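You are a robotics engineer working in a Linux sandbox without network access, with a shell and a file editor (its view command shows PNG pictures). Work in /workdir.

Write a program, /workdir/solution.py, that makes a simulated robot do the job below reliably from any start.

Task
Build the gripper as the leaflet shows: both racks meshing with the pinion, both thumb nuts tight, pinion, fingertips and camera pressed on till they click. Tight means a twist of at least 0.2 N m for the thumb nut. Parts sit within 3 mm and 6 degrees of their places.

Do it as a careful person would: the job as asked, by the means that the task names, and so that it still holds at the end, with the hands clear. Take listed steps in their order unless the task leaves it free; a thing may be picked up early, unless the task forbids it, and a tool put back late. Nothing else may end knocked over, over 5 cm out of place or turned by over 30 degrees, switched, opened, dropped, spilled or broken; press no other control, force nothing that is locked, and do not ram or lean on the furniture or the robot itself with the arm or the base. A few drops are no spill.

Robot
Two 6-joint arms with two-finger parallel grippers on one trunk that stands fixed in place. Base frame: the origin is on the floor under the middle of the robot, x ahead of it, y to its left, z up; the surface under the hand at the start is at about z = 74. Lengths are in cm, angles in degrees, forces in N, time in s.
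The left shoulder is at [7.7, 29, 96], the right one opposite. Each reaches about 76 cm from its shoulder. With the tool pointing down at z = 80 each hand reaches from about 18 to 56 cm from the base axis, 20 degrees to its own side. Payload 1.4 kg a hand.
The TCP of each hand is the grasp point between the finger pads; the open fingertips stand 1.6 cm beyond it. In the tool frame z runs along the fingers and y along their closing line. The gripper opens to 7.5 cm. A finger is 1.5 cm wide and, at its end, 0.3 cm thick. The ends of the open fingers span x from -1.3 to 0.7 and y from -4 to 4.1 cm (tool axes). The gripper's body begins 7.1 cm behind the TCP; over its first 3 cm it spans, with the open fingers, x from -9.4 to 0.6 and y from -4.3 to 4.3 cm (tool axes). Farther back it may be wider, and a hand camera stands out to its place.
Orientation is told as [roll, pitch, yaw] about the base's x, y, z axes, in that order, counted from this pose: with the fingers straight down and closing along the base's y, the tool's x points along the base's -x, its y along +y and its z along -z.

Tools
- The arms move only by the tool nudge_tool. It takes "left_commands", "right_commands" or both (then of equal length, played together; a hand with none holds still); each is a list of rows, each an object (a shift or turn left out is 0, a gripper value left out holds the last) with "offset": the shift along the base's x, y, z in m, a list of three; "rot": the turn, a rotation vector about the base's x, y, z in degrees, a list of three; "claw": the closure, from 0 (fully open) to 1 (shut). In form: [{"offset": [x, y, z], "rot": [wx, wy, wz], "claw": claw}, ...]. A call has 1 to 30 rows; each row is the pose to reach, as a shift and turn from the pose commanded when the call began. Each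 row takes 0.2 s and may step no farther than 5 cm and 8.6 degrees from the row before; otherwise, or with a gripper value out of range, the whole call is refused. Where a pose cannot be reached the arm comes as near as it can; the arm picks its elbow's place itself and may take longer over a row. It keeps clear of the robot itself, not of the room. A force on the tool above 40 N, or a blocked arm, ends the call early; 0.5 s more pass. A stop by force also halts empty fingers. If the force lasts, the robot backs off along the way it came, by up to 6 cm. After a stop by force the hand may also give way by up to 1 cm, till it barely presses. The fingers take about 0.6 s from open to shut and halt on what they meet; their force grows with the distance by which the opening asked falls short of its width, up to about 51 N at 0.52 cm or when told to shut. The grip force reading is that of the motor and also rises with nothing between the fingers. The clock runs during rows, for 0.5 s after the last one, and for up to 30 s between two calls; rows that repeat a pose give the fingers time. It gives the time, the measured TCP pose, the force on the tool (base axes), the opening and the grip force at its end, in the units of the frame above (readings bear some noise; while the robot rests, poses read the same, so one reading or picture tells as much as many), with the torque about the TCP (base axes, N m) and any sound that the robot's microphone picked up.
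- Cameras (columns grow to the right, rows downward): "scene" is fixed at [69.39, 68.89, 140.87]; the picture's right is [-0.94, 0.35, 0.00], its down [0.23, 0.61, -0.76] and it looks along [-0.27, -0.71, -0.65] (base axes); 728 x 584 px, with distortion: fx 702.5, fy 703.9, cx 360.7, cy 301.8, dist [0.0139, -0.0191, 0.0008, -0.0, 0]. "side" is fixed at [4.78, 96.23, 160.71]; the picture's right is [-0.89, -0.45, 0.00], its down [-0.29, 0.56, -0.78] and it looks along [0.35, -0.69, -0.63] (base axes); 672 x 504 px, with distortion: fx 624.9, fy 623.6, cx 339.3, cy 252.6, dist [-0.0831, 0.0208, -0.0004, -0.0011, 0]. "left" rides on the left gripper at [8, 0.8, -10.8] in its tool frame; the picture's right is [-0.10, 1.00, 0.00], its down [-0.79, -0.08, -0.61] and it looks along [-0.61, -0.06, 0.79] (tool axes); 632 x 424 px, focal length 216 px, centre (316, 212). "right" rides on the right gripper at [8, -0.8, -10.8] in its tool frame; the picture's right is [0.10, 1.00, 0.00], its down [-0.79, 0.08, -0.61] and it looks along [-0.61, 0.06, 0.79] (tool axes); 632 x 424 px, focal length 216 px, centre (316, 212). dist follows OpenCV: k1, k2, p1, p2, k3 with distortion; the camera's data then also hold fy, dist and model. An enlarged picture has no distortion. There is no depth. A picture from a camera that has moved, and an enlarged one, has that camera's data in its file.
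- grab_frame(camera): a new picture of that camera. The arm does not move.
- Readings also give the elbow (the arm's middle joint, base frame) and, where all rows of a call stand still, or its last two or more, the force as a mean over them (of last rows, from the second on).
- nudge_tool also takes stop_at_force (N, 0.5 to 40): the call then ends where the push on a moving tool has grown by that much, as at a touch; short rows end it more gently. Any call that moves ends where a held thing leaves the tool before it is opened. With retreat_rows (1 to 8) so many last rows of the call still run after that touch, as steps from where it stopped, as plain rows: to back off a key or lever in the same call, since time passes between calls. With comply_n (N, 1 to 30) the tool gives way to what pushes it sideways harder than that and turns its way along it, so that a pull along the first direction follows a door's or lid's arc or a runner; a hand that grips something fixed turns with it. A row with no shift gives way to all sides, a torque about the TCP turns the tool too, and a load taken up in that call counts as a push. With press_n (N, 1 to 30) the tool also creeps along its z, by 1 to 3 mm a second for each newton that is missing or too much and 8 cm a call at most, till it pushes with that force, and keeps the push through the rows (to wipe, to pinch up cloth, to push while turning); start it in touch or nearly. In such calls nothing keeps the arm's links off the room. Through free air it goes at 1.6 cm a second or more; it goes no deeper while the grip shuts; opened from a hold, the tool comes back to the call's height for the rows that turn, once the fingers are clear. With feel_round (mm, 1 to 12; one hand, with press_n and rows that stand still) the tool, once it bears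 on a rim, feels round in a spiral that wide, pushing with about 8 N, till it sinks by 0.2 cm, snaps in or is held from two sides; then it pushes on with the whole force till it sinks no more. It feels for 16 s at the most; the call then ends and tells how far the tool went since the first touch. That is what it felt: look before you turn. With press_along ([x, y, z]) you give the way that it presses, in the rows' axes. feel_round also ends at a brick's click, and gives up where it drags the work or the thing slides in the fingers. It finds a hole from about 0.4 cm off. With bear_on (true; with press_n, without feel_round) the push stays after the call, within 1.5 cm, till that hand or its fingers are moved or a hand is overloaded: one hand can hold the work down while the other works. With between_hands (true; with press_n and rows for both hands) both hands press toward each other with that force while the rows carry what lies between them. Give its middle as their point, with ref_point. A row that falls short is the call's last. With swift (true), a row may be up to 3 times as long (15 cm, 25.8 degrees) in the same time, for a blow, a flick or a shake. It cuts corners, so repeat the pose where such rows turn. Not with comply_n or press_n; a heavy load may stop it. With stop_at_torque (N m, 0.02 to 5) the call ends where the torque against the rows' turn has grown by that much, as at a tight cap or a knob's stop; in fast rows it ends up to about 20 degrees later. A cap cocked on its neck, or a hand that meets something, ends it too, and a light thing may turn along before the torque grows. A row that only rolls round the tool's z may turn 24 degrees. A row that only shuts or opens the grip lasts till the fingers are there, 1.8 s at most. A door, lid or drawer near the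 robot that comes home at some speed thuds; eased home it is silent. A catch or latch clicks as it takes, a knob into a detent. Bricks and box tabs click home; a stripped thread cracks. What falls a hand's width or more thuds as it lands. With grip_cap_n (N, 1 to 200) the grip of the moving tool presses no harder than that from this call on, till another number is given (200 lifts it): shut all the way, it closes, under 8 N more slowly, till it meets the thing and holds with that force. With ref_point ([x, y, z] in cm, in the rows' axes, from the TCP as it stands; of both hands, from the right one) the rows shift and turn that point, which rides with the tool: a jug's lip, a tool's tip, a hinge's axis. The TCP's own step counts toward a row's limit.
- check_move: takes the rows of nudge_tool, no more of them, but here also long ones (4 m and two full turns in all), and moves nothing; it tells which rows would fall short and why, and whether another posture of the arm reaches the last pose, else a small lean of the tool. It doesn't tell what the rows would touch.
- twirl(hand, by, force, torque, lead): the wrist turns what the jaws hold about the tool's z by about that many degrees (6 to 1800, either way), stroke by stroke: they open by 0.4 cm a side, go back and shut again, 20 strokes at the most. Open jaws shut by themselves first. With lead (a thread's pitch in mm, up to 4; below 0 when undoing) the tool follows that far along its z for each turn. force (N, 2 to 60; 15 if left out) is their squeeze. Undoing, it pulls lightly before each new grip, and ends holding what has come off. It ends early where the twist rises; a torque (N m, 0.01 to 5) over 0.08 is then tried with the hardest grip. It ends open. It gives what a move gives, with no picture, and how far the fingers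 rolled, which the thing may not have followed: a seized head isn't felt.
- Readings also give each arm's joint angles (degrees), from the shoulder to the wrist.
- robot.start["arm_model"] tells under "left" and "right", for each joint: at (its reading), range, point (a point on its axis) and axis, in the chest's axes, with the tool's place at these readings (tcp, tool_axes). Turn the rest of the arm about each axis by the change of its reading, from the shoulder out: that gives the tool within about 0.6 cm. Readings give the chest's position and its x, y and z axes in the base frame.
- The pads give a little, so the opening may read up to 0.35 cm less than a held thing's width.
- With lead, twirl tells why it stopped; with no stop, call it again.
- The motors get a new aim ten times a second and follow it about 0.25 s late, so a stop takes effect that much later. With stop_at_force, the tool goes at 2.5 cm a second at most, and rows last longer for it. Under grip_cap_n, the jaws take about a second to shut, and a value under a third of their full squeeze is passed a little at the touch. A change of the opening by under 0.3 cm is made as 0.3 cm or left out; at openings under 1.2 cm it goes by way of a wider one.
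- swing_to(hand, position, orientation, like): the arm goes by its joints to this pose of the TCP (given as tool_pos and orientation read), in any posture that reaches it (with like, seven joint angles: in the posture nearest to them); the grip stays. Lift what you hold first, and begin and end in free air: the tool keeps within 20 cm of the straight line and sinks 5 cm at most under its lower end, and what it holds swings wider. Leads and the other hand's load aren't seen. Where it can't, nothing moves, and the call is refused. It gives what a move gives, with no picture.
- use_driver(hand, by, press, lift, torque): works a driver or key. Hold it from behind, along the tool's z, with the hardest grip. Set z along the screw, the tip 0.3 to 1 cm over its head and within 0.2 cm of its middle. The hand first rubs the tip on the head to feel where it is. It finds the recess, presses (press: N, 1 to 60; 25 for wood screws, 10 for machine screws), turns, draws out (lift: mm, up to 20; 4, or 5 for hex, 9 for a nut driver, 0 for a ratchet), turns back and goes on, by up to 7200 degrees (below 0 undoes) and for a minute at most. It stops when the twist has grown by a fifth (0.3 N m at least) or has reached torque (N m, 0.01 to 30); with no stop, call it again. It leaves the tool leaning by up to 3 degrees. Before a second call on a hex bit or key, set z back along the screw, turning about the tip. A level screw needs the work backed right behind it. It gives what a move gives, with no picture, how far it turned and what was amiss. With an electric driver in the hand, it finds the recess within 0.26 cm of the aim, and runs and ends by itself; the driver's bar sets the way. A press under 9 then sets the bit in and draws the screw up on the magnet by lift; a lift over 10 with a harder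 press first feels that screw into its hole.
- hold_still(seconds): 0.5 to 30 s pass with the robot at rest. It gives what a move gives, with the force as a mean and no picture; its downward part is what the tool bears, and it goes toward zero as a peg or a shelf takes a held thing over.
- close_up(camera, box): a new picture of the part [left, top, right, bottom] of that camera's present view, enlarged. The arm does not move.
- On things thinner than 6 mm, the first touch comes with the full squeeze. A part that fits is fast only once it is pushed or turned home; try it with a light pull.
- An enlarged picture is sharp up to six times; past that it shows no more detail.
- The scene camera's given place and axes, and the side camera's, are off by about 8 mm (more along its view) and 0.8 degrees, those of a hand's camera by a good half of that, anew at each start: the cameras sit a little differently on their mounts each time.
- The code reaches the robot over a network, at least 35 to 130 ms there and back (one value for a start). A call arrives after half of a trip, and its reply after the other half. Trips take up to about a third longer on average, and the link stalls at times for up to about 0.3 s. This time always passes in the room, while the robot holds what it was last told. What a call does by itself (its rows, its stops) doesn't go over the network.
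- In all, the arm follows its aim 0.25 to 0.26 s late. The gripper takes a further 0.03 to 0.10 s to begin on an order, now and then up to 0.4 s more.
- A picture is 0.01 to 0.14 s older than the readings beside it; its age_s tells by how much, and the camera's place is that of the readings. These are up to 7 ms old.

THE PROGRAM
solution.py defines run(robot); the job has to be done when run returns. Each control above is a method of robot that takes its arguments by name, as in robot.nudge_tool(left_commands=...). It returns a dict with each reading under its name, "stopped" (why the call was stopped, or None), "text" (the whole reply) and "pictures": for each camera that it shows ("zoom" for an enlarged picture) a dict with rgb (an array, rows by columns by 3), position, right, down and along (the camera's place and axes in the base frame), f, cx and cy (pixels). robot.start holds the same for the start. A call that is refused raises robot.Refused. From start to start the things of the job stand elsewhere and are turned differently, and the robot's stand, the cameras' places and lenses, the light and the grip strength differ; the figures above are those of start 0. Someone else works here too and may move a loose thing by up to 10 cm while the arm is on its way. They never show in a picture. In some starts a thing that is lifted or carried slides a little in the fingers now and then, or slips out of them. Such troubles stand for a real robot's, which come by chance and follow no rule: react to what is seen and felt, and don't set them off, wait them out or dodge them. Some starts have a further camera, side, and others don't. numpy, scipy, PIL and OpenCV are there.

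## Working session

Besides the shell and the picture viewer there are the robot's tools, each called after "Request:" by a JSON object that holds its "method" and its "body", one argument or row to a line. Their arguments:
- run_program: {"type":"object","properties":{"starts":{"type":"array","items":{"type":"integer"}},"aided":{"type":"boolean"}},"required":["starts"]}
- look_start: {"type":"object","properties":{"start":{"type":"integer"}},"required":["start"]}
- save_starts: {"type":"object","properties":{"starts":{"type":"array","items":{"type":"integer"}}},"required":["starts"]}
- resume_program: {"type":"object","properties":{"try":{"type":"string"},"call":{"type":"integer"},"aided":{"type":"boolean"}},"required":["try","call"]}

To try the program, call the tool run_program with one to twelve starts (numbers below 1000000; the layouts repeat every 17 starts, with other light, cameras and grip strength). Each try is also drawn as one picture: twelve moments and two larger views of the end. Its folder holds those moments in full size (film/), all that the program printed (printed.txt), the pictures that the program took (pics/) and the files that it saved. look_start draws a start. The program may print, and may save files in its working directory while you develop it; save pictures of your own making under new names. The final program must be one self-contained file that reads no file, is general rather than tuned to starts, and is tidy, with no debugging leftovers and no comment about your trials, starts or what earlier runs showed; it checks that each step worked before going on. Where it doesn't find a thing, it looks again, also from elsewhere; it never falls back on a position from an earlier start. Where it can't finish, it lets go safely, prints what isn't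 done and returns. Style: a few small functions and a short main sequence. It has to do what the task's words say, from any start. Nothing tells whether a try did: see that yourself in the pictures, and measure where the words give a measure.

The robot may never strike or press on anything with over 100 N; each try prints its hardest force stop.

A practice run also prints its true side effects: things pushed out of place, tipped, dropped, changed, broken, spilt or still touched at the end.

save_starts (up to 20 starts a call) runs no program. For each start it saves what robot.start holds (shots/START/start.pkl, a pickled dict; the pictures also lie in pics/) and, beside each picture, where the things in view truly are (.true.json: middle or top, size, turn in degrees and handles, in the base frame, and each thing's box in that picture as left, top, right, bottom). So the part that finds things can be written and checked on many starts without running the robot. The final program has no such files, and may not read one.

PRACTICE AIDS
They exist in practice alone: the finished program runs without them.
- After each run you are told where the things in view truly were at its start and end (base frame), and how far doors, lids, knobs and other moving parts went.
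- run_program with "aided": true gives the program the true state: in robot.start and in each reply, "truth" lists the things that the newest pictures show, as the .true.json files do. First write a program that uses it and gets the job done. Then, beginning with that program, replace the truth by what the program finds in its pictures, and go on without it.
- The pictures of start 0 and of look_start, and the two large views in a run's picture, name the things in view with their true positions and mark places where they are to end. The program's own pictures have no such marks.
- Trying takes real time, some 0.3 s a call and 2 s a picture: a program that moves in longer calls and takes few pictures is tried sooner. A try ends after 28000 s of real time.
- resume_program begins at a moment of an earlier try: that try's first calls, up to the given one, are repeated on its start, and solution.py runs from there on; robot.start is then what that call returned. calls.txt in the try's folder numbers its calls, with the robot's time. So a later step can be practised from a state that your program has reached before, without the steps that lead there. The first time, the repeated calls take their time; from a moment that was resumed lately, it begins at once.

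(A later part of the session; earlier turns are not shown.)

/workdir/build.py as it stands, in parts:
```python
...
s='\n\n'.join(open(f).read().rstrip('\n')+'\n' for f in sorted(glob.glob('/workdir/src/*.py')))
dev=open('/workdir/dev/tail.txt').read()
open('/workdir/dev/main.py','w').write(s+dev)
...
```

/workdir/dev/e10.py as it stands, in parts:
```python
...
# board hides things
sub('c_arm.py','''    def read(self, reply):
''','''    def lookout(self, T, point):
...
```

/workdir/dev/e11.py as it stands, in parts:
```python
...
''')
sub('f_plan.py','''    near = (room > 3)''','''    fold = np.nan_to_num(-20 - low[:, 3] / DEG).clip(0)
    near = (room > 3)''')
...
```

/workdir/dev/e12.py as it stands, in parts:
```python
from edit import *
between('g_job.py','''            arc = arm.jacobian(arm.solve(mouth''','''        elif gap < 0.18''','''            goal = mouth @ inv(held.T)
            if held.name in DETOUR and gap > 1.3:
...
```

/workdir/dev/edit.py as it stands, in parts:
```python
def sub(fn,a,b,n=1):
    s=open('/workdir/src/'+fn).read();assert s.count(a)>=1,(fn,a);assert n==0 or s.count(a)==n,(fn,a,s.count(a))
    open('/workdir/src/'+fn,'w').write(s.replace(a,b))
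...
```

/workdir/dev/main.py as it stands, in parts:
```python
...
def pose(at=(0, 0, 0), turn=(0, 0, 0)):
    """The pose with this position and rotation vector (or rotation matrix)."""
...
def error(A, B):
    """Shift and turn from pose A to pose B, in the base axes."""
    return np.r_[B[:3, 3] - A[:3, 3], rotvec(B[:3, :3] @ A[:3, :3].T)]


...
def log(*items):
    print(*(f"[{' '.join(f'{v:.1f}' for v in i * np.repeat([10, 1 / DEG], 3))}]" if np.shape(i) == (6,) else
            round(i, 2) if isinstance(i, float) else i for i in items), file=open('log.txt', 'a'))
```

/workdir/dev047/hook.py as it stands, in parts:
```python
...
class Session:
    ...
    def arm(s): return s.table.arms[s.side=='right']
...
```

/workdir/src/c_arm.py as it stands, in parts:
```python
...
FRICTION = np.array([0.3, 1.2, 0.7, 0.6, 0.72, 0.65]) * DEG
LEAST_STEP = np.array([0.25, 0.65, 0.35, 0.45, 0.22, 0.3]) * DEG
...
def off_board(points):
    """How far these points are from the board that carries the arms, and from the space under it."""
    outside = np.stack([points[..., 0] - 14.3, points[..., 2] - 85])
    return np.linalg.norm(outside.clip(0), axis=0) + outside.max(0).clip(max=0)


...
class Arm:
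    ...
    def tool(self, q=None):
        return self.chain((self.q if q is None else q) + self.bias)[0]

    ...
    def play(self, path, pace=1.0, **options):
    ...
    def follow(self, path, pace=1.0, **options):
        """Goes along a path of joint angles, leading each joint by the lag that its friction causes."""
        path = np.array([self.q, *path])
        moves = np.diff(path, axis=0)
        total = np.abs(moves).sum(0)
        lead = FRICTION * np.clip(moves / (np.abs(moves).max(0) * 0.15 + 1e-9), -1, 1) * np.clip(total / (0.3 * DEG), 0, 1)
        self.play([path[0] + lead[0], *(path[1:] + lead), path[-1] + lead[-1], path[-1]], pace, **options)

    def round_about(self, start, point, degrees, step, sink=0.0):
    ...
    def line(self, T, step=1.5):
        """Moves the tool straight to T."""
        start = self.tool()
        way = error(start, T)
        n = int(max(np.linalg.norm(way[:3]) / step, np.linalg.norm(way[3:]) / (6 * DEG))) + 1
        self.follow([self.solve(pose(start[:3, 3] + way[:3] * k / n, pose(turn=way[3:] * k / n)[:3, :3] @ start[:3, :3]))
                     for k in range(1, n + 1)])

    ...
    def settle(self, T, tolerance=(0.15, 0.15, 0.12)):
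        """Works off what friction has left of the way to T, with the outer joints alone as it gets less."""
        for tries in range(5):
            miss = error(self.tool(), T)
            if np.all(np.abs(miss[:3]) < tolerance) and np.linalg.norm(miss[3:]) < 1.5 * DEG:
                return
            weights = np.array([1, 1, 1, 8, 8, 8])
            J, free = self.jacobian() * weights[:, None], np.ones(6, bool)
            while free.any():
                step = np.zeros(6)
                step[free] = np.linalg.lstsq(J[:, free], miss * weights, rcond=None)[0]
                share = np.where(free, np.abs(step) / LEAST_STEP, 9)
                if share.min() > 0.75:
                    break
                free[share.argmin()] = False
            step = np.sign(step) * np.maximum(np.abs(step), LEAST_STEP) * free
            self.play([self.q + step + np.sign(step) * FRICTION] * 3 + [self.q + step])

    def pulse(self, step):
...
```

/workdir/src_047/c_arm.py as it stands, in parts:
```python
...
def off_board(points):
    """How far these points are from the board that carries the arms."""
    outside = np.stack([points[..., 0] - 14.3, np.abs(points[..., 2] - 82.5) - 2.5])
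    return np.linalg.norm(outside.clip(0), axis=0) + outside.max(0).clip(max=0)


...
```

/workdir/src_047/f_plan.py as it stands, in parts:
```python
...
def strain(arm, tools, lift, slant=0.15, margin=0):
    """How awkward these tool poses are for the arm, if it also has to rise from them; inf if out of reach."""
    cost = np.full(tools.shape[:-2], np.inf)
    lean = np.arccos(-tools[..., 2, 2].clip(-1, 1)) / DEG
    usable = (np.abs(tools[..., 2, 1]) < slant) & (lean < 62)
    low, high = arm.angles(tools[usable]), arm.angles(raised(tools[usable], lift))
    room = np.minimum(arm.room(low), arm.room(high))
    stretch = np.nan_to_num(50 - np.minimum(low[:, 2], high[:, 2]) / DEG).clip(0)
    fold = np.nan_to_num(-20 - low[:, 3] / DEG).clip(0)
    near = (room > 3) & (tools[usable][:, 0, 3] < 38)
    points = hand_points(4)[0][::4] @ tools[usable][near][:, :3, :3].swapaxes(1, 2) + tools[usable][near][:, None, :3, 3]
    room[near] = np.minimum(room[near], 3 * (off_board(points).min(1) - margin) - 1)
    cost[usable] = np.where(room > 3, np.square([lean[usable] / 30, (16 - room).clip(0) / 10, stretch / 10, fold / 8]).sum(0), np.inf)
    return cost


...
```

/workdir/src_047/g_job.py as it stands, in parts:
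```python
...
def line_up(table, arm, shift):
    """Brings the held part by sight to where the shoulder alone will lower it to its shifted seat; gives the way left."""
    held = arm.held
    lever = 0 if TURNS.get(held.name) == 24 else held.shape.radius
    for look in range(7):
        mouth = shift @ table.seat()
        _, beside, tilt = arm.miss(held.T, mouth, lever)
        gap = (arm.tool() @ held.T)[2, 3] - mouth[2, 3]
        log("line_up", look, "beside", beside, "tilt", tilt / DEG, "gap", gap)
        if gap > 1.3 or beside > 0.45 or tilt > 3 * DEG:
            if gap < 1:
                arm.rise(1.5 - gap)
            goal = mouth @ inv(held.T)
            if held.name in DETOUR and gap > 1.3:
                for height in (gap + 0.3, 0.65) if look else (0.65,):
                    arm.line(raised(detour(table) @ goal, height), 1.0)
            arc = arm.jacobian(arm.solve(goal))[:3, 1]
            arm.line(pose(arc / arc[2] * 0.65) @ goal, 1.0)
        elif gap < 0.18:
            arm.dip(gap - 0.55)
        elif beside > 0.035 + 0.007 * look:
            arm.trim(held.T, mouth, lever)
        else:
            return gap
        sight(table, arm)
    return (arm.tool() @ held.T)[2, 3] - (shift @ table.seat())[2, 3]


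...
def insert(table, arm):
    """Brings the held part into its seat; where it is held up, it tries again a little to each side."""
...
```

```bash
cd /workdir && cat > /tmp/e.py <<'E'
import sys;sys.path.insert(0,'/workdir/dev')
from edit import *
f='c_arm.py'
sub(f,'''    """How far these points are from the board that carries the arms, and from the space under it."""
    outside = np.stack([points[..., 0] - 14.3, points[..., 2] - 85])''','''    """How far these points are from the board that carries the arms."""
    outside = np.stack([points[..., 0] - 14.3, np.abs(points[..., 2] - 82.5) - 2.5])''')
sub(f,'''        for tries in range(5):
            miss = error(self.tool(), T)''','''        lead = FRICTION
        for _ in range(5):
            miss = error(self.tool(), T)''')
sub(f,'''            step = np.sign(step) * np.maximum(np.abs(step), LEAST_STEP) * free
            self.play([self.q + step + np.sign(step) * FRICTION] * 3 + [self.q + step])
''','''            start, step = self.q, np.sign(step) * np.maximum(np.abs(step), LEAST_STEP) * free
            self.play([start + step + np.sign(step) * lead] * 3 + [start + step])
            lead = lead * np.where((self.q - start) * step < 0.25 * step ** 2, 1.25, 1)
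''')
f='f_plan.py'
sub(f,'''    usable = (np.abs(tools[..., 2, 1]) < slant) & (lean < 62)
''','''    lens = tools @ arm.mount[:, 3]
    usable = (np.abs(tools[..., 2, 1]) < slant) & (lean < 62) & ((lens[..., 0] > 21) | (lens[..., 2] > 84))
''')
f='g_job.py'
sub(f,'''            arm.line(pose(arc / arc[2] * 0.65) @ goal, 1.0)
''','''            goal = pose(arc / arc[2] * 0.65) @ goal
            arm.line(goal, 1.0)
            if look > 1:
                arm.settle(goal)
''')
E
python3 /tmp/e.py; python3 build.py; cd dev; export OMP_NUM_THREADS=1; python3 t_plan.py 0 1 2 3 4 5 6 7 8 > /tmp/p1.txt 2>&1 & cd /workdir/dev; OMP_NUM_THREADS=1 python3 t_plan.py 9 10 11 12 13 14 15 16 > /tmp/p2.txt 2>&1; wait; cat /tmp/p1.txt /tmp/p2.txt | cut -c1-200
```

```text
0 inf (48.80 14.64 74.00 y-6.0 t0.0) -> 0 1.4 (35.50 -22.50 74.00 y-20.0 t0.0) n2 7s
    ser 2:0, pin 1:0, bea 2:0, rac 2:4, rac 2:0, spa 2:0, spa 1:6, cov 1:3 L19, nut 2:4, nut 1:0, fin 1:0, fin 2:2, tip 2:5, tip 2:6, cam 2:12 17s
1 1.5 (43.17 17.87 74.00 y-23.0 t0.0) stay 6s
    ser 2:1, pin 1:0, bea 1:0, rac 1:1, rac 1:1, spa 1:0, spa 1:0, cov 1:3 L19, nut 1:0, nut 2:0, fin 1:3, fin 2:0, tip 3:5, tip 2:5, cam 2:16 17s
2 inf (41.45 6.32 74.00 y95.0 t0.0) -> 0 1.4 (40.50 7.50 74.00 y-120.0 t0.0) n1 6s
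    ser 1:4, pin 1:0, bea 1:0, rac 1:0, rac 1:0, spa 1:0, spa 1:0, cov 1:3 L19, nut 1:0, nut 1:0, fin 1:1, fin 2:0, tip 3:5, tip 3:8, cam 2:13 16s
3 inf (30.05 -3.17 74.00 y-94.0 t0.0) -> 0 1.4 (35.50 27.50 74.00 y180.0 t0.0) n2 6s
    ser 2:0, pin 1:1, bea 1:0, rac 1:1, rac 1:1, spa 1:0, spa 1:1, cov 1:3 L19, nut 1:0, nut 2:0, fin 2:2, fin 2:0, tip 2:5, tip 2:5, cam 2:11 17s
4 1.8 (40.92 17.15 74.00 y5.0 t0.0) stay 5s
    ser 1:0, pin 1:6, bea 1:0, rac 1:0, rac 1:6, spa 1:1, spa 1:0, cov 1:3 L19, nut 1:0, nut 2:4, fin 1:0, fin 2:0, tip 3:5, tip 3:11, cam 2:15 14s
5 inf (29.65 16.37 74.00 y-86.0 t0.0) -> 0 1.4 (35.50 5.00 74.00 y160.0 t0.0) n1 6s
    ser 1:0, pin 1:0, bea 1:0, rac 1:1, rac 1:0, spa 1:0, spa 1:0, cov 1:7 L30, nut 1:0, nut 1:0, fin 1:5, fin 1:2, tip 3:5, tip 2:6, cam 1:12 13s
6 inf (31.25 6.58 74.00 y-85.0 t0.0) -> 0 1.4 (38.00 5.00 74.00 y40.0 t0.0) n1 4s
    ser 1:0, pin 1:3, bea 1:0, rac 1:0, rac 2:4, spa 1:0, spa 1:1, cov 1:3 L19, nut 1:3, nut 2:4, fin 2:4, fin 1:5, tip 3:5, tip 3:5, cam 2:12 12s
7 inf (38.17 20.04 74.00 y119.0 t0.0) -> 0 1.4 (38.00 17.50 74.00 y180.0 t0.0) n1 4s
    ser 1:0, pin 1:0, bea 1:0, rac 1:0, rac 1:3, spa 1:0, spa 1:0, cov 1:3 L19, nut 1:0, nut 1:1, fin 1:2, fin 2:1, tip 3:5, tip 3:5, cam 2:12 10s
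8 1.8 (37.23 7.25 74.00 y4.0 t0.0) stay 3s
    ser 2:0, pin 1:0, bea 1:0, rac 1:0, rac 1:1, spa 1:0, spa 1:2, cov 1:3 L19, nut 1:3, nut 1:0, fin 1:0, fin 1:1, tip 3:5, tip 2:5, cam 3:16 10s
9 inf (46.37 14.79 74.00 y-66.0 t0.0) -> 0 1.4 (38.00 10.00 74.00 y180.0 t0.0) n2 7s
    ser 2:4, pin 1:0, bea 1:0, rac 2:0, rac 2:1, spa 1:0, spa 1:0, cov 1:3 L19, nut 1:0, nut 2:0, fin 2:4, fin 2:0, tip 3:5, tip 2:6, cam 2:12 17s
10 inf (33.10 25.71 74.00 y-71.0 t0.0) -> 0 1.4 (38.00 -10.00 74.00 y0.0 t0.0) n1 6s
    ser 2:0, pin 1:0, bea 1:1, rac 2:1, rac 1:1, spa 1:7, spa 1:0, cov 1:3 L19, nut 1:5, nut 1:0, fin 1:0, fin 2:3, tip 3:5, tip 3:6, cam 2:12 16s
11 inf (60.88 5.15 74.00 y1.0 t0.0) -> 0 1.4 (38.00 -22.50 74.00 y-140.0 t0.0) n2 6s
    ser 2:8, pin 1:2, bea 2:0, rac 1:1, rac 2:0, spa 2:0, spa 2:0, cov 1:3 L20, nut 1:0, nut 1:6, fin 1:1, fin 2:4, tip 3:5, tip 2:5, cam 2:12 16s
12 4.0 (47.93 14.09 74.00 y-103.0 t0.0) -> 0 1.4 (38.00 7.50 74.00 y20.0 t0.0) n1 6s
    ser 1:3, pin 1:0, bea 1:0, rac 2:4, rac 1:0, spa 1:0, spa 1:6, cov 1:3 L19, nut 1:0, nut 1:2, fin 2:3, fin 2:2, tip 3:5, tip 2:5, cam 2:12 16s
13 inf (52.61 33.28 74.00 y110.0 t0.0) -> 0 1.4 (43.00 30.00 74.00 y180.0 t0.0) n1 7s
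    ser 1:0, pin 1:0, bea 1:0, rac 1:0, rac 1:0, spa 1:0, spa 1:0, cov 1:3 L19, nut 1:0, nut 1:0, fin 2:0, fin 2:0, tip 3:5, tip 3:5, cam 2:11 16s
14 6.0 (50.54 20.98 74.00 y-97.0 t0.0) -> 0 1.4 (38.00 -2.50 74.00 y140.0 t0.0) n1 5s
    ser 1:6, pin 1:0, bea 1:0, rac 1:0, rac 1:4, spa 1:0, spa 1:1, cov 1:3 L19, nut 1:0, nut 1:1, fin 2:2, fin 2:7, tip 3:5, tip 3:8, cam 2:12 13s
15 inf (56.90 15.95 74.00 y0.0 t0.0) -> 0 1.4 (38.00 -12.50 74.00 y-160.0 t0.0) n2 4s
    ser 2:1, pin 1:0, bea 1:3, rac 1:1, rac 2:0, spa 1:1, spa 2:3, cov 1:17 L50, nut 1:0, nut 1:2, fin 1:4, fin 1:3, tip 3:5, tip 3:5, cam 2:13 10s
16 3.2 (39.78 5.84 74.00 y7.0 t0.0) -> 0 1.4 (38.00 5.00 74.00 y20.0 t0.0) n1 4s
    ser 1:1, pin 1:1, bea 1:1, rac 1:0, rac 1:0, spa 1:0, spa 1:1, cov 1:3 L19, nut 1:0, nut 1:1, fin 1:0, fin 1:2, tip 3:5, tip 3:5, cam 2:12 10s
```

```bash
cd /workdir && python3 - <<'E'
import glob,re,numpy as np
from collections import Counter
C=Counter();S=[]
for f in glob.glob('runs/04[67]_*/log.txt'):
    for l in open(f):
        m=re.match(r'line_up (\d) beside (\S+) tilt (\S+) gap (\S+)',l)
        if m:
            k,b,t,g=int(m[1]),*map(float,m.groups()[1:])
            C[k,bool(g>1.3 or b>.45 or t>3)]+=1
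        m=re.match(r'settled \[(.*)\]',l)
        if m: S.append(list(map(float,m[1].split())))
print(sorted(C.items()));S=np.abs(S);print(len(S),np.percentile(S,[50,90,99],axis=0).round(1))
E
```

```text
[((0, False), 27), ((0, True), 400), ((1, False), 402), ((1, True), 25), ((2, False), 406), ((2, True), 14), ((3, False), 281), ((3, True), 12), ((4, False), 131), ((4, True), 12), ((5, False), 65), ((5, True), 9), ((6, False), 41), ((6, True), 7)]
557 [[0.8 0.7 0.8 0.1 0.2 0.1]
 [1.5 1.4 2.1 0.3 0.4 0.3]
 [4.3 2.2 4.1 0.7 0.7 0.4]]
```

```bash
cd /workdir && ls && cat build.py && wc -l src/*.py
```

```text
__pycache__
build.py
data
dev
dev042
dev043
dev045
dev046
dev047
devx
leaflet.png
m.png
pics
runs
shots
solution.py
src
src_036
src_037
src_039
src_042
src_043
src_045
src_046
src_047
start0
import glob,sys,re
s='\n\n'.join(open(f).read().rstrip('\n')+'\n' for f in sorted(glob.glob('/workdir/src/*.py')))
dev=open('/workdir/dev/tail.txt').read()
open('/workdir/dev/main.py','w').write(s+dev)
if sys.argv[1:]==['final']:
    out=[l for l in s.split('\n') if not re.match(r'\s*(log|checkpoint)\(',l) and not l.endswith('# dev')]
    open('/workdir/solution.py','w').write('\n'.join(out))
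if sys.argv[1:]==['dev']:
    open('/workdir/solution.py','w').write(s+open('/workdir/dev/tail2.txt').read())
if sys.argv[1:]==['stress']:
    open('/workdir/solution.py','w').write(s+open('/workdir/dev/tail2.txt').read()+open('/workdir/dev/tail3.txt').read())
   275 src/a_geo.py
   200 src/b_vis.py
   325 src/c_arm.py
   156 src/d_world.py
   449 src/e_find.py
   254 src/f_plan.py
   326 src/g_job.py
  1985 total
```

```bash
cd /workdir && cat src/a_geo.py src/b_vis.py
```

```text
"""Builds the gripper of the leaflet from the parts that lie on the table.

The hand cameras fit edge models of the parts, first to find them, then to line the held part up
with its seat. Lengths are in cm and angles in radians; poses are 4 x 4 matrices.
"""
from collections import Counter
from contextlib import suppress
from functools import cache
from itertools import islice, product

import cv2
import numpy as np
from scipy.optimize import least_squares
from scipy.spatial import ConvexHull
from scipy.spatial.distance import cdist
from scipy.spatial.transform import Rotation

X, Y, Z = np.eye(3)
DEG = np.pi / 180
TABLE = 74.0


class Trouble(Exception):
    """A step did not work out."""


# ---------------------------------------------------------------- poses

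def unit(v):
    return v / (np.linalg.norm(v, axis=-1, keepdims=True) + 1e-12)


def pose(at=(0, 0, 0), turn=(0, 0, 0)):
    """The pose with this position and rotation vector (or rotation matrix)."""
    turn = np.asarray(turn, float)
    T = np.eye(4)
    T[:3, :3] = turn if turn.ndim == 2 else cv2.Rodrigues(turn)[0]
    T[:3, 3] = at
    return T


def spin(degrees, axis=Z):
    return pose(turn=degrees * DEG * axis)


def inv(T):
    return pose(-T[:3, :3].T @ T[:3, 3], T[:3, :3].T)


def apply(T, points):
    return points @ T[:3, :3].T + T[:3, 3]


def rotvec(R):
    return Rotation.from_matrix(R[:3, :3]).as_rotvec()


def change(A, B):
    """Shift and turn from pose A to pose B, in A's axes."""
    D = inv(A) @ B
    return np.r_[D[:3, 3], rotvec(D)]


def error(A, B):
    """Shift and turn from pose A to pose B, in the base axes."""
    return np.r_[B[:3, 3] - A[:3, 3], rotvec(B[:3, :3] @ A[:3, :3].T)]


def raised(T, height):
    return pose(height * Z) @ T


def level(T):
    """The pose turned by the least angle that brings its steepest axis upright."""
    k = np.abs(T[2, :3]).argmax()
    axis = T[:3, k] * np.sign(T[2, k])
    return pose(T[:3, 3], spin(np.arccos(min(axis[2], 1)) / DEG, unit(np.cross(axis, Z)))[:3, :3] @ T[:3, :3])


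def turned(axis, angle, v):
    """Vectors v turned about one axis, each by its own angle."""
    c, s = np.cos(angle)[..., None], np.sin(angle)[..., None]
    return v * c + np.cross(axis, v) * s + axis * (v @ axis)[..., None] * (1 - c)


def angle_about(axis, a, b):
    return np.arctan2(np.cross(a, b) @ axis, (a * b).sum(-1) - (a @ axis) * (b @ axis))


# ---------------------------------------------------------------- shapes of the parts

def rect(x0, x1, y0, y1):
    return np.array([[x0, y0], [x1, y0], [x1, y1], [x0, y1]], float)


def ring(r, n, x=0, y=0):
    a = np.arange(n) * 2 * np.pi / n
    return np.c_[x + r * np.cos(a), y + r * np.sin(a)]


class Shape:
    """A thing as convex solids and as points along its edges.

    A row of `points` holds the centre of the edge's rounding, the edge's direction, the normals of
    its two faces, the rounding's radius, and whether the edge shows only as an outline.
    """

    def __init__(self, step=0.08):
        self.step, self.points, self.solids, self.planes = step, np.zeros((0, 14)), [], []

    def edge(self, a, b, n1, n2, round_=0, outline=False):
        a, b, n1, n2 = (np.array(v, float) for v in (a, b, n1, n2))
        length = np.linalg.norm(b - a)
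        spare = 0 if outline else min(round_ + 0.03, length / 4)
        n = max(1, round((length - 2 * spare) / self.step))
        along = spare + (length - 2 * spare) * (np.arange(n)[:, None] + 0.5) / n
        centres = a + unit(b - a) * along - round_ * (n1 + n2) / (1 + n1 @ n2)
        rest = np.tile(np.r_[unit(b - a), n1, n2, round_, outline], (n, 1))
        self.points = np.vstack([self.points, np.c_[centres, rest]])
        return self

    def rim(self, corners, z, up=1, side=1, round_=0, closed=True):
        """A level polygon of edges; `up` -1 on an underside, `side` -1 round a hole, 0 to count only with that face in view."""
        for a, b in zip(corners if closed else corners[:-1], np.roll(corners, -1, 0)):
            self.edge([*a, z], [*b, z], up * Z, side * unit(np.cross([*(b - a), 0], Z)), round_)
        return self

    def circle(self, r, z, x=0, y=0, up=1, side=1, round_=0):
        n = max(16, round(2 * np.pi * r / self.step))
        out, top = np.c_[ring(1, n), np.zeros(n)], np.tile(up * Z, (n, 1))
        centres = [x, y, z] + out * r - round_ * (top + side * out)
        rows = np.c_[centres, np.cross(Z, out), top, side * out, np.full(n, round_), np.zeros(n)]
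        self.points = np.vstack([self.points, rows])
        return self

    def uprights(self, corners, z0, z1, round_=0, outline=False):
        normals = unit(np.cross(np.c_[np.roll(corners, -1, 0) - corners, np.zeros(len(corners))], Z))
        for p, n1, n2 in zip(corners, np.roll(normals, 1, 0), normals):
            self.edge([*p, z0], [*p, z1], n1, n2, round_, outline)
        return self

    def prism(self, corners, z0, z1):
        return self.hull([[*p, z] for z in (z0, z1) for p in corners])

    def box(self, x0, x1, y0, y1, z0, z1, round_=0, foot=False):
        corners = rect(x0, x1, y0, y1)
        self.rim(corners, z1, round_=round_).uprights(corners, z0, z1, round_)
        cut = 0.6 * round_ * (round_ > 0.07)
        self.hull([[x - dx * np.sign(x - corners[:, 0].mean()), y - dy * np.sign(y - corners[:, 1].mean()), z]
                   for x, y in corners for dx, dy, z in ((0, cut, z0), (cut, 0, z0), (0, cut, z1 - cut), (cut, 0, z1 - cut), (cut, cut, z1))])
        return self.rim(corners, z0, -1, round_=round_) if foot else self

    def rod(self, r, z0, z1, x=0):
        return self.uprights(rect(x - r, x + r, -r, r), z0, z1, r, True).prism(ring(r, 12, x), z0, z1)

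    def hull(self, vertices):
        self.solids.append(np.array(vertices, float))
        self.planes.append(np.unique(ConvexHull(vertices).equations.round(5), axis=0))
        self.vertices = np.vstack(self.solids)
        self.middle = (self.vertices.min(0) + self.vertices.max(0)) / 2
        self.radius = np.linalg.norm(self.vertices - self.middle, axis=1).max()
        return self

    def cloud(self):
        """Points about a centimetre apart that fill the boxes round the solids."""
        return np.vstack([list(product(*(np.linspace(a, b, int(b - a) + 2) for a, b in zip(solid.min(0), solid.max(0)))))
                          for solid in self.solids])

    def distance(self, points):
        """Roughly how far outside the shape these points lie."""
        return np.min([(points @ planes[:, :3].T + planes[:, 3]).max(-1) for planes in self.planes], 0)


def body_shape():
    s = Shape(0.12).box(-6.6, 6.6, -2.9, 2.9, 0, 3.14)
    s.rim(rect(-1.06, 3.06, -1.05, 1.05), 3.14, side=-1).rim(rect(-3.65, 4.42, -2.41, -1.34), 3.14, side=-1)
    s.rim(np.array([[3.65, 2.41], [-4.42, 2.41], [-4.42, 1.34], [3.2, 1.34]]), 3.14, side=-1, closed=False)
    for x in (-5.2, 5.2):
        s.rod(0.295, 3.14, 7.4, x).circle(0.2, 7.5, x)
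    return s.box(-1.39, 1.39, -4.8, -2.8, 0, 1.72).box(-0.59, 0.59, -4.2, -3.66, 1.72, 2.82, 0.03)


def servo_shape():
    s = Shape().box(-1, 3, -1, 1, 0, 3.75, 0.06, True).box(-1.7, 3.7, -0.9, 0.9, 2.8, 3.05, 0.03, True)
    for x, y in product((-1.4, 3.41), (-0.5, 0.5)):
        s.circle(0.205, 3.05, x, y)
    return s.rod(0.66, 3.75, 3.9).circle(0.66, 3.9).rod(0.29, 3.9, 4.33).circle(0.22, 4.4)


def pinion_shape():
    s = Shape(0.06)
    for k, side in product(range(16), (1, -1)):
        flank = np.array([[1.02, -0.158 * side, 0], [1.35, -0.054 * side, 0]])[::side]
        flank = apply(spin(22.5 * k), flank)[:, :2]
        s.rim(flank, 1.0, closed=False).rim(flank, 0, -1, 0, closed=False)
    return s.prism(ring(1.35, 16), 0, 1.0).rod(0.38, 1.0, 1.7).circle(0.285, 1.79).circle(0.38, 0, up=-1, side=0)


def bearing_shape():
    s = Shape(0.06).rod(1.1, 0.04, 0.64).circle(1.1, 0.64).circle(1.1, 0.04, up=-1)
    return s.circle(0.922, 0.68).circle(0.568, 0.68)


def rack_shape():
    s = Shape().box(-3.2, 3.2, -0.486, 0.486, 0, 2.69, 0.04, True)
    s.box(1.22, 2.36, -0.405, 0.405, 2.6, 4.81, 0.06)
    for x, side in product(-3.007 + 0.4712 * np.arange(11), (1, -1)):
        s.rim(np.array([[x + 0.16 * side, 0.486], [x + 0.042 * side, 0.83]])[::side], 2.69, closed=False)
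    return s.prism(rect(-3.15, 1.85, 0.4, 0.8), 1.83, 2.69)


def spacer_shape():
    s = Shape(0.05).rod(0.7, 0, 2.3).circle(0.7, 2.3, round_=0.03).circle(0.7, 0, up=-1, round_=0.03)
    return s.circle(0.33, 2.24, side=-1).circle(0.33, 0.06, up=-1, side=-1)


def cover_shape():
    s = Shape(0.12).box(-6.6, 6.6, -2.9, 2.9, 0, 0.65, foot=True)
    for z, up, side in ((0.65, 1, -1), (0, -1, 0)):
        s.circle(1.18, z, up=up, side=side)
        for k in (1, -1):
            s.circle(0.36, z, k * 5.2, 0, up, side).rim(k * rect(-3.85, -0.55, 1.37, 2.35), z, up, side)
    return s


def nut_shape():
    s = Shape(0.06).rod(1.25, 0.5, 1.2).circle(1.25, 1.2).circle(1.25, 0.5, up=-1)
    s.circle(1.15, 1.3, side=0).circle(0.32, 1.3, side=-1).circle(1.15, 0.4, up=-1, side=0)
    s.circle(0.785, 0, up=-1).circle(0.415, 0, up=-1, side=0).circle(0.32, 0.1, up=-1, side=-1)
    return s.rod(0.785, 0, 0.4).prism(ring(0.8, 12), 0.4, 1.3)


def finger_shape():
    s = Shape().box(-0.95, 0.95, -0.75, 2.76, 0, 1.6, 0.02, True)
    s.rim(rect(-0.635, 0.635, -0.435, 0.435), 1.6, side=-1).rim(rect(-0.635, 0.635, -0.435, 0.435), 0, -1, 0)
    return s.box(-0.645, 0.645, 0.99, 2.76, 1.5, 3.97, 0.06).box(-0.4, 0.4, 1.085, 2.66, 3.9, 6.0, 0.06)


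def tip_shape():
    sleeve = rect(-0.745, 0.745, -1.145, 1.145)
    s = Shape(0.05).rim(sleeve, 0, -1).uprights(sleeve, 0, 2.05).prism(sleeve, 0, 2.05)
    s.rim(sleeve[:2], 2.04, closed=False).rim(sleeve[2:], 2.04, closed=False).rim(rect(-0.43, 0.43, -0.83, 0.83), 0, -1, -1)
    return s.box(-0.745, 0.745, -1.145, 1.145, 2.11, 2.5, 0.17)


def camera_shape():
    sleeve = rect(-1.105, 1.105, -0.8, 0.8)
    s = Shape(0.06).rim(sleeve, 0, -1).uprights(sleeve, 0, 1.15).prism(sleeve, 0, 1.15)
    s.rim(rect(-0.63, 0.63, -0.33, 0.33), 0, -1, -1).box(-1.1, 1.1, -0.795, 0.795, 1.15, 2.6, 0.08)
    return s.rod(0.585, 2.6, 3.17).circle(0.585, 3.21, round_=0.04)


def jaws_shape(gap):
    """The robot's two fingers in the tool frame."""
    s = Shape(0.1)
    for k in (1, -1):
        def line(xs, thickness=(0, 0, 0)):
            return [np.array([x, k * (gap / 2 + t), z]) for x, t, z in zip(xs, thickness, (1.53, -1.19, -4.3))]
        front, back = line((0.61, 0.66, 0.66)), line((-0.59, -2.57, -4.33))
        outer = line((0.66, 0.64, 0.64), (0.26, 0.76, 2.03))
        for i in (0, 1):
            s.edge(*back[i:i + 2], -k * Y, [-0.8, 0, 0.6]).edge(*front[i:i + 2], -k * Y, X, outline=True)
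            s.edge(*outer[i:i + 2], X, unit(np.array([-0.1, k, 0.4])))
            s.hull(front[i:i + 2] + outer[i:i + 2] + back[i:i + 2] + [back[i] + k * 0.25 * Y, back[i + 1] + k * 0.5 * Y])
        s.edge(front[0], back[0], -k * Y, Z).edge(front[0], outer[0], X, Z)
        s.prism(rect(-9.4, 0.7, *sorted((k * gap / 2, k * (gap / 2 + 2.6)))), -7.1, -4.3)
    return s.prism(rect(-9.4, 1.0, -6, 6), -10, -6.4)


SHAPES = dict(body=body_shape(), servo=servo_shape(), pinion=pinion_shape(), bearing=bearing_shape(),
              rack=rack_shape(), spacer=spacer_shape(), cover=cover_shape(), nut=nut_shape(),
              finger=finger_shape(), tip=tip_shape(), camera=camera_shape())
STANDS = dict(bearing=(1.2, Shape().rod(1.7, -1.2, -0.75).rod(0.6, -0.75, 0).rod(0.35, 0, 0.5)),
              cover=(1.4, Shape().box(-5.4, 5.4, -3.6, 3.6, -1.4, -0.9).box(-4, -2.8, -3.5, 3.5, -0.9, 0)
                     .box(2.8, 4, -3.5, 3.5, -0.9, 0)))
# ---------------------------------------------------------------- fitting shapes to pictures

class Picture:
    """A camera's picture, with the camera's pose in the base frame."""

    def __init__(self, data, camera=None):
        self.rgb = data["rgb"]
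        self.f, self.centre = data["f"], np.array([data["cx"], data["cy"]]) - 0.5
        self.size = np.array(self.rgb.shape[1::-1])
        axes = Rotation.from_matrix(np.array([data["right"], data["down"], data["along"]]).T)
        self.camera = pose(data["position"], axes.as_matrix()) if camera is None else camera
        self.smooth = cv2.GaussianBlur(self.rgb.astype(np.float32), (0, 0), 0.8)
        self.blockers, self.maps = [], {}

    def pixels(self, points):
        local = apply(inv(self.camera), points)
        return local[..., :2] / np.maximum(local[..., 2:], 0.1) * self.f + self.centre

    def on_plane(self, uv, z):
        """Where the rays through these pixels meet the level plane at height z."""
        uv = np.asarray(uv, float)
        rays = np.concatenate([(uv - self.centre) / self.f, np.ones_like(uv[..., :1])], -1) @ self.camera[:3, :3].T
        return self.camera[:3, 3] + rays * (z - self.camera[2, 3]) / np.minimum(rays[..., 2:], -1e-3)

    def hides(self, points, blockers):
        """Which points lie behind one of the (shape, pose, margin) blockers."""
        hidden = np.zeros(len(points), bool)
        for shape, T, margin in blockers:
            start = apply(inv(T), points)
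            ray = apply(inv(T), self.camera[:3, 3]) - start
            for planes in shape.planes:
                rate = planes[:, :3] @ ray.T
                t = (margin - planes[:, 3:] - planes[:, :3] @ start.T) / np.where(rate == 0, 1e-9, rate)
                hidden |= np.where(rate < 0, t, 0).max(0) < np.where(rate >= 0, t, 1).min(0)
        return hidden

    def edges(self, shape, T, blockers=(), every=1):
        """The shape's edge points that are in sight: in the base frame, as pixels, and their normals there."""
        E = shape.points[::every]
        centre, along, n1, n2 = E[:, :3], E[:, 3:6], E[:, 6:9], E[:, 9:12]
        view = unit(apply(inv(T), self.camera[:3, 3]) - centre)
        front1, front2 = (n1 * view).sum(1) > 0, (n2 * view).sum(1) > 0
        grazing = unit(np.cross(along, view))
        grazing *= np.sign((grazing * (n1 + n2)).sum(1))[:, None]
        points = apply(T, centre + E[:, 12:13] * np.where((front1 ^ front2)[:, None], grazing, unit(n1 + n2)))
        uv = self.pixels(points)
        seen = ((front1 ^ front2) | (front1 & front2 & (E[:, 13] == 0))) & ((uv > 3) & (uv < self.size - 4)).all(1)
        seen[seen] = ~self.hides(points[seen], [(shape, T, -0.025), *self.blockers, *blockers])
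        points, uv = points[seen], uv[seen]
        d = unit(self.pixels(points + 0.01 * along[seen] @ T[:3, :3].T) - uv)
        return points, uv, np.c_[d[:, 1], -d[:, 0]]

    def steps(self, uv, normals, reach):
        """How far along each normal the likeliest colour step lies, and how much it counts."""
        s = np.arange(-int(reach) - 3, int(reach) + 4.0)
        grid = uv[:, None] + s[:, None] * normals[:, None]
        across = np.c_[-normals[:, 1], normals[:, 0]][:, None]
        profile = sum(cv2.remap(self.smooth, (grid + k * across).astype(np.float32), None, cv2.INTER_LINEAR,
                                borderMode=cv2.BORDER_REPLICATE) for k in (-1.5, 0, 1.5)) / 3
        slope = np.linalg.norm(profile[:, 2:] - profile[:, :-2], axis=2) / 2
        slope *= np.sqrt(130 / (profile[:, 1:-1].mean((1, 2))[:, None] + 30))
        s, a, b, c = s[2:-2], slope[:, :-2], slope[:, 1:-1], slope[:, 2:]
        merit = np.where((b >= a) & (b > c) & (b > 1.5), b / (b + 6), 0) * np.exp(-0.5 * (s / (0.6 * reach)) ** 2)
        best = np.arange(len(uv)), merit.argmax(1)
        a, b, c = a[best], b[best], c[best]
        fraction = np.clip(0.5 * (a - c) / np.minimum(a - 2 * b + c, -1e-6), -0.5, 0.5)
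        return s[best[1]] + fraction, np.where(merit[best] > 0, b / (b + 6), 0)

    def group_edges(self, shapes, T, blockers, every):
        """Like `edges`, for a rigid group of (shape, pose in the group)."""
        placed = [(shape, T @ at, 0.02) for shape, at in shapes]
        found = [self.edges(shape, at, [*blockers, *placed[:i], *placed[i + 1:]], every) for i, (shape, at, _) in enumerate(placed)]
        return (np.vstack(column) for column in zip(*found))

    def misfit(self, shapes, T, blockers, reach):
        """A row for each edge point of the group: how far off it shows, its weight, and how the pose moves it."""
        points, uv, normals = self.group_edges(shapes, T, blockers, 1 + (reach > 6))
        if not len(points):
            return np.zeros((0, 8))
        local = apply(inv(self.camera), points)
        g = normals * self.f / local[:, 2:]
        g = np.c_[g, -(g * local[:, :2]).sum(1) / local[:, 2]] @ self.camera[:3, :3].T @ T[:3, :3]
        return np.column_stack([*self.steps(uv, normals, reach), g, np.cross(apply(inv(T), points), g)])

    def evidence(self, shape, T, blockers):
        """The length of the shape's edges that the picture bears out, less that of the others."""
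        points, uv, normals = self.edges(shape, T, blockers)
        if len(points) < 12:
            return 0.0
        offset, weight = self.steps(uv, normals, 2)
        reach = 2.5 * shape.step
        crowd = (1 - cdist(uv, uv) * apply(inv(self.camera), points)[:, 2] / self.f / reach).clip(0).sum(1)
        return float(((weight * (np.abs(offset) < 1.3) - 0.25) / crowd).sum() * reach)

    def edge_maps(self, scale):
        """How strongly the shrunken picture shows an edge, for each of twelve directions."""
        if scale not in self.maps:
            small = cv2.resize(self.smooth, None, fx=1 / scale, fy=1 / scale, interpolation=cv2.INTER_AREA)
            small = cv2.GaussianBlur(small, (0, 0), 0.6)
            gain = np.sqrt(130 / (small.mean(2, keepdims=True) + 30))
            gx, gy = (cv2.Sobel(small, -1, k, 1 - k, scale=1 / 8) * gain for k in (1, 0))
            maps = []
            for c, s in ring(1, 24)[:12]:
                g = np.linalg.norm(gx * c + gy * s, axis=2) - 1.5 * np.linalg.norm(gy * c - gx * s, axis=2)
                maps.append(cv2.GaussianBlur((g.clip(0) / (g.clip(0) + 6)).astype(np.float32), (0, 0), 0.8))
            self.maps[scale] = np.array(maps)
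        return self.maps[scale]

    def slide(self, shapes, T, reach, blockers=(), level_=False):
        """Shifts the group across the view (or along the table) by up to `reach` to where its edges match best."""
        points, uv, normals = self.group_edges(shapes, T, blockers, 2)
        if len(points) < 8:
            return T, 0.0
        depth = apply(inv(self.camera), points)[:, 2].mean()
        scale = int(np.clip(np.ptp(uv, axis=0).max() / 45, 2, 6))
        r = int(reach * self.f / depth / scale) + 1
        maps = np.pad(self.edge_maps(scale), ((0, 0), (r + 1, r + 1), (r + 1, r + 1)))
        k = np.round(np.arctan2(normals[:, 1], normals[:, 0]) * 12 / np.pi).astype(int) % 12
        u, v = np.round((uv + 0.5) / scale + 0.5).astype(int).T
        match = np.lib.stride_tricks.sliding_window_view(maps, (2 * r + 1, 2 * r + 1), (1, 2))[k, v, u].mean(0)
        moved = (np.array(np.unravel_index(match.argmax(), match.shape))[::-1] - r) * scale
        middle = points.mean(0)
        if level_:
            shift = self.on_plane(self.pixels(middle) + moved, middle[2]) - middle
        else:
            shift = self.camera[:3, :2] @ moved * depth / self.f
        return pose(shift) @ T, float(match.max())

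    def silhouette(self, placed, scale=1):
        """Which pixels of the shrunken picture these (shape, pose, ...) cover."""
        mask = np.zeros(self.size[::-1] // scale, np.uint8)
        for shape, T, *_ in placed:
            for solid in shape.solids:
                corners = (self.pixels(apply(T, solid)) + 0.5) / scale - 0.5
                cv2.fillConvexPoly(mask, cv2.convexHull((corners.clip(-5000, 5000) * 8).astype(np.int32)), 1, shift=3)
        return mask

    def hues(self):
        """How much green there is against red and against blue."""
        logs = np.log(cv2.GaussianBlur(self.smooth, (0, 0), 0.5 + self.f / 1000) + 4)
        return logs[..., 1] - logs[..., 0], logs[..., 1] - logs[..., 2]

    def mat(self):
        """Which pixels show the green mat."""
        if "mat" not in self.maps:
            against_red, against_blue = self.hues()
            green = self.maps["mat"] = (against_red > 0.13) & (against_blue > 0.04)
            if green.mean() > 0.02:
                bright = self.smooth[..., 1] > 0.22 * np.median(self.smooth[green, 1])
                green &= bright & (against_red > 0.42 * np.median(against_red[green]))
        return self.maps["mat"].astype(np.uint8)

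    def on_grid(self, mask, points):
        """The mask's values where these points show in it; 0 outside the picture."""
        return cv2.remap(mask.astype(np.float32), self.pixels(points).clip(-9, 9999).astype(np.float32), None, cv2.INTER_LINEAR)

    def standing(self, blockers):
        """The shrunken picture as 1 where something stands out from the mat, -1 on the mat, and 0 on the blockers."""
        scale = 4 if self.f > 400 else 2
        off_mat = cv2.resize(1 - 2 * self.mat().astype(np.float32), self.size // scale, interpolation=cv2.INTER_AREA)
        return off_mat * (1 - self.silhouette([*self.blockers, *blockers], scale))

    def cut_out(self, shapes, T, standing, reach):
        """Shifts the shapes along the table by up to `reach`, to where they cover best what stands out from it."""
        scale = self.size[0] // standing.shape[1]
        mask = self.silhouette([(shape, T) for shape in shapes], scale)
        band = cv2.dilate(mask, np.ones((7, 7), np.uint8)) - mask
        x, y, w, h = cv2.boundingRect(band)
        if mask.sum() < 10 or band.sum() < 10:
            return T, 0.0
        middle = apply(T, shapes[0].middle)
        r = int(reach * self.f / apply(inv(self.camera), middle)[2] / scale) + 1
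        pattern = (mask / mask.sum() - band / band.sum())[y:y + h, x:x + w].astype(np.float32)
        match = cv2.matchTemplate(np.pad(standing, r)[y:y + h + 2 * r, x:x + w + 2 * r], pattern, cv2.TM_CCORR)
        _, best, _, at = cv2.minMaxLoc(match)
        return pose(self.on_plane(self.pixels(middle) + scale * (np.array(at) - r), middle[2]) - middle) @ T, best / 2


def fit(pictures, shapes, T, spread, reach=12, blockers=(), prior=None, axes=None):
    """Refines the pose T of a group whose edges show within `reach` pixels; gives it with a score from 0 to 1.

    `spread` tells how far it may shift and turn from the prior, along the group's or the given axes.
    """
    prior = T if prior is None else prior
    frame = np.kron(np.eye(2), np.eye(3) if axes is None else axes[:3, :3].T @ T[:3, :3])
    stiffness = frame.T @ np.diag(1 / np.square(spread)) @ frame
    for reach in [r for r in (24, 16, 12, 8, 5, 3, 2, 2) if r <= reach]:
        rows = np.vstack([picture.misfit(shapes, T, blockers, reach) for picture in pictures])
        if len(rows) < 12:
            return T, 0.0
        offset, weight, J, x = rows[:, 0], rows[:, 1], rows[:, 2:], np.zeros(6)
        for width in (reach, 0.6 * reach, 0.4 * reach):
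            w = weight / (1 + ((offset - J @ x) / width) ** 2) ** 2 / (1 + 0.3 * reach) ** 2
            x = np.linalg.solve(J.T @ (J * w[:, None]) + stiffness, J.T @ (w * offset) + stiffness @ change(T, prior))
        T = T @ pose(x[:3], x[3:])
    return T, float(np.mean(weight * (np.abs(offset - J @ x) < 1.3)))


def alone(name):
    return [(SHAPES[name], np.eye(4))]
```

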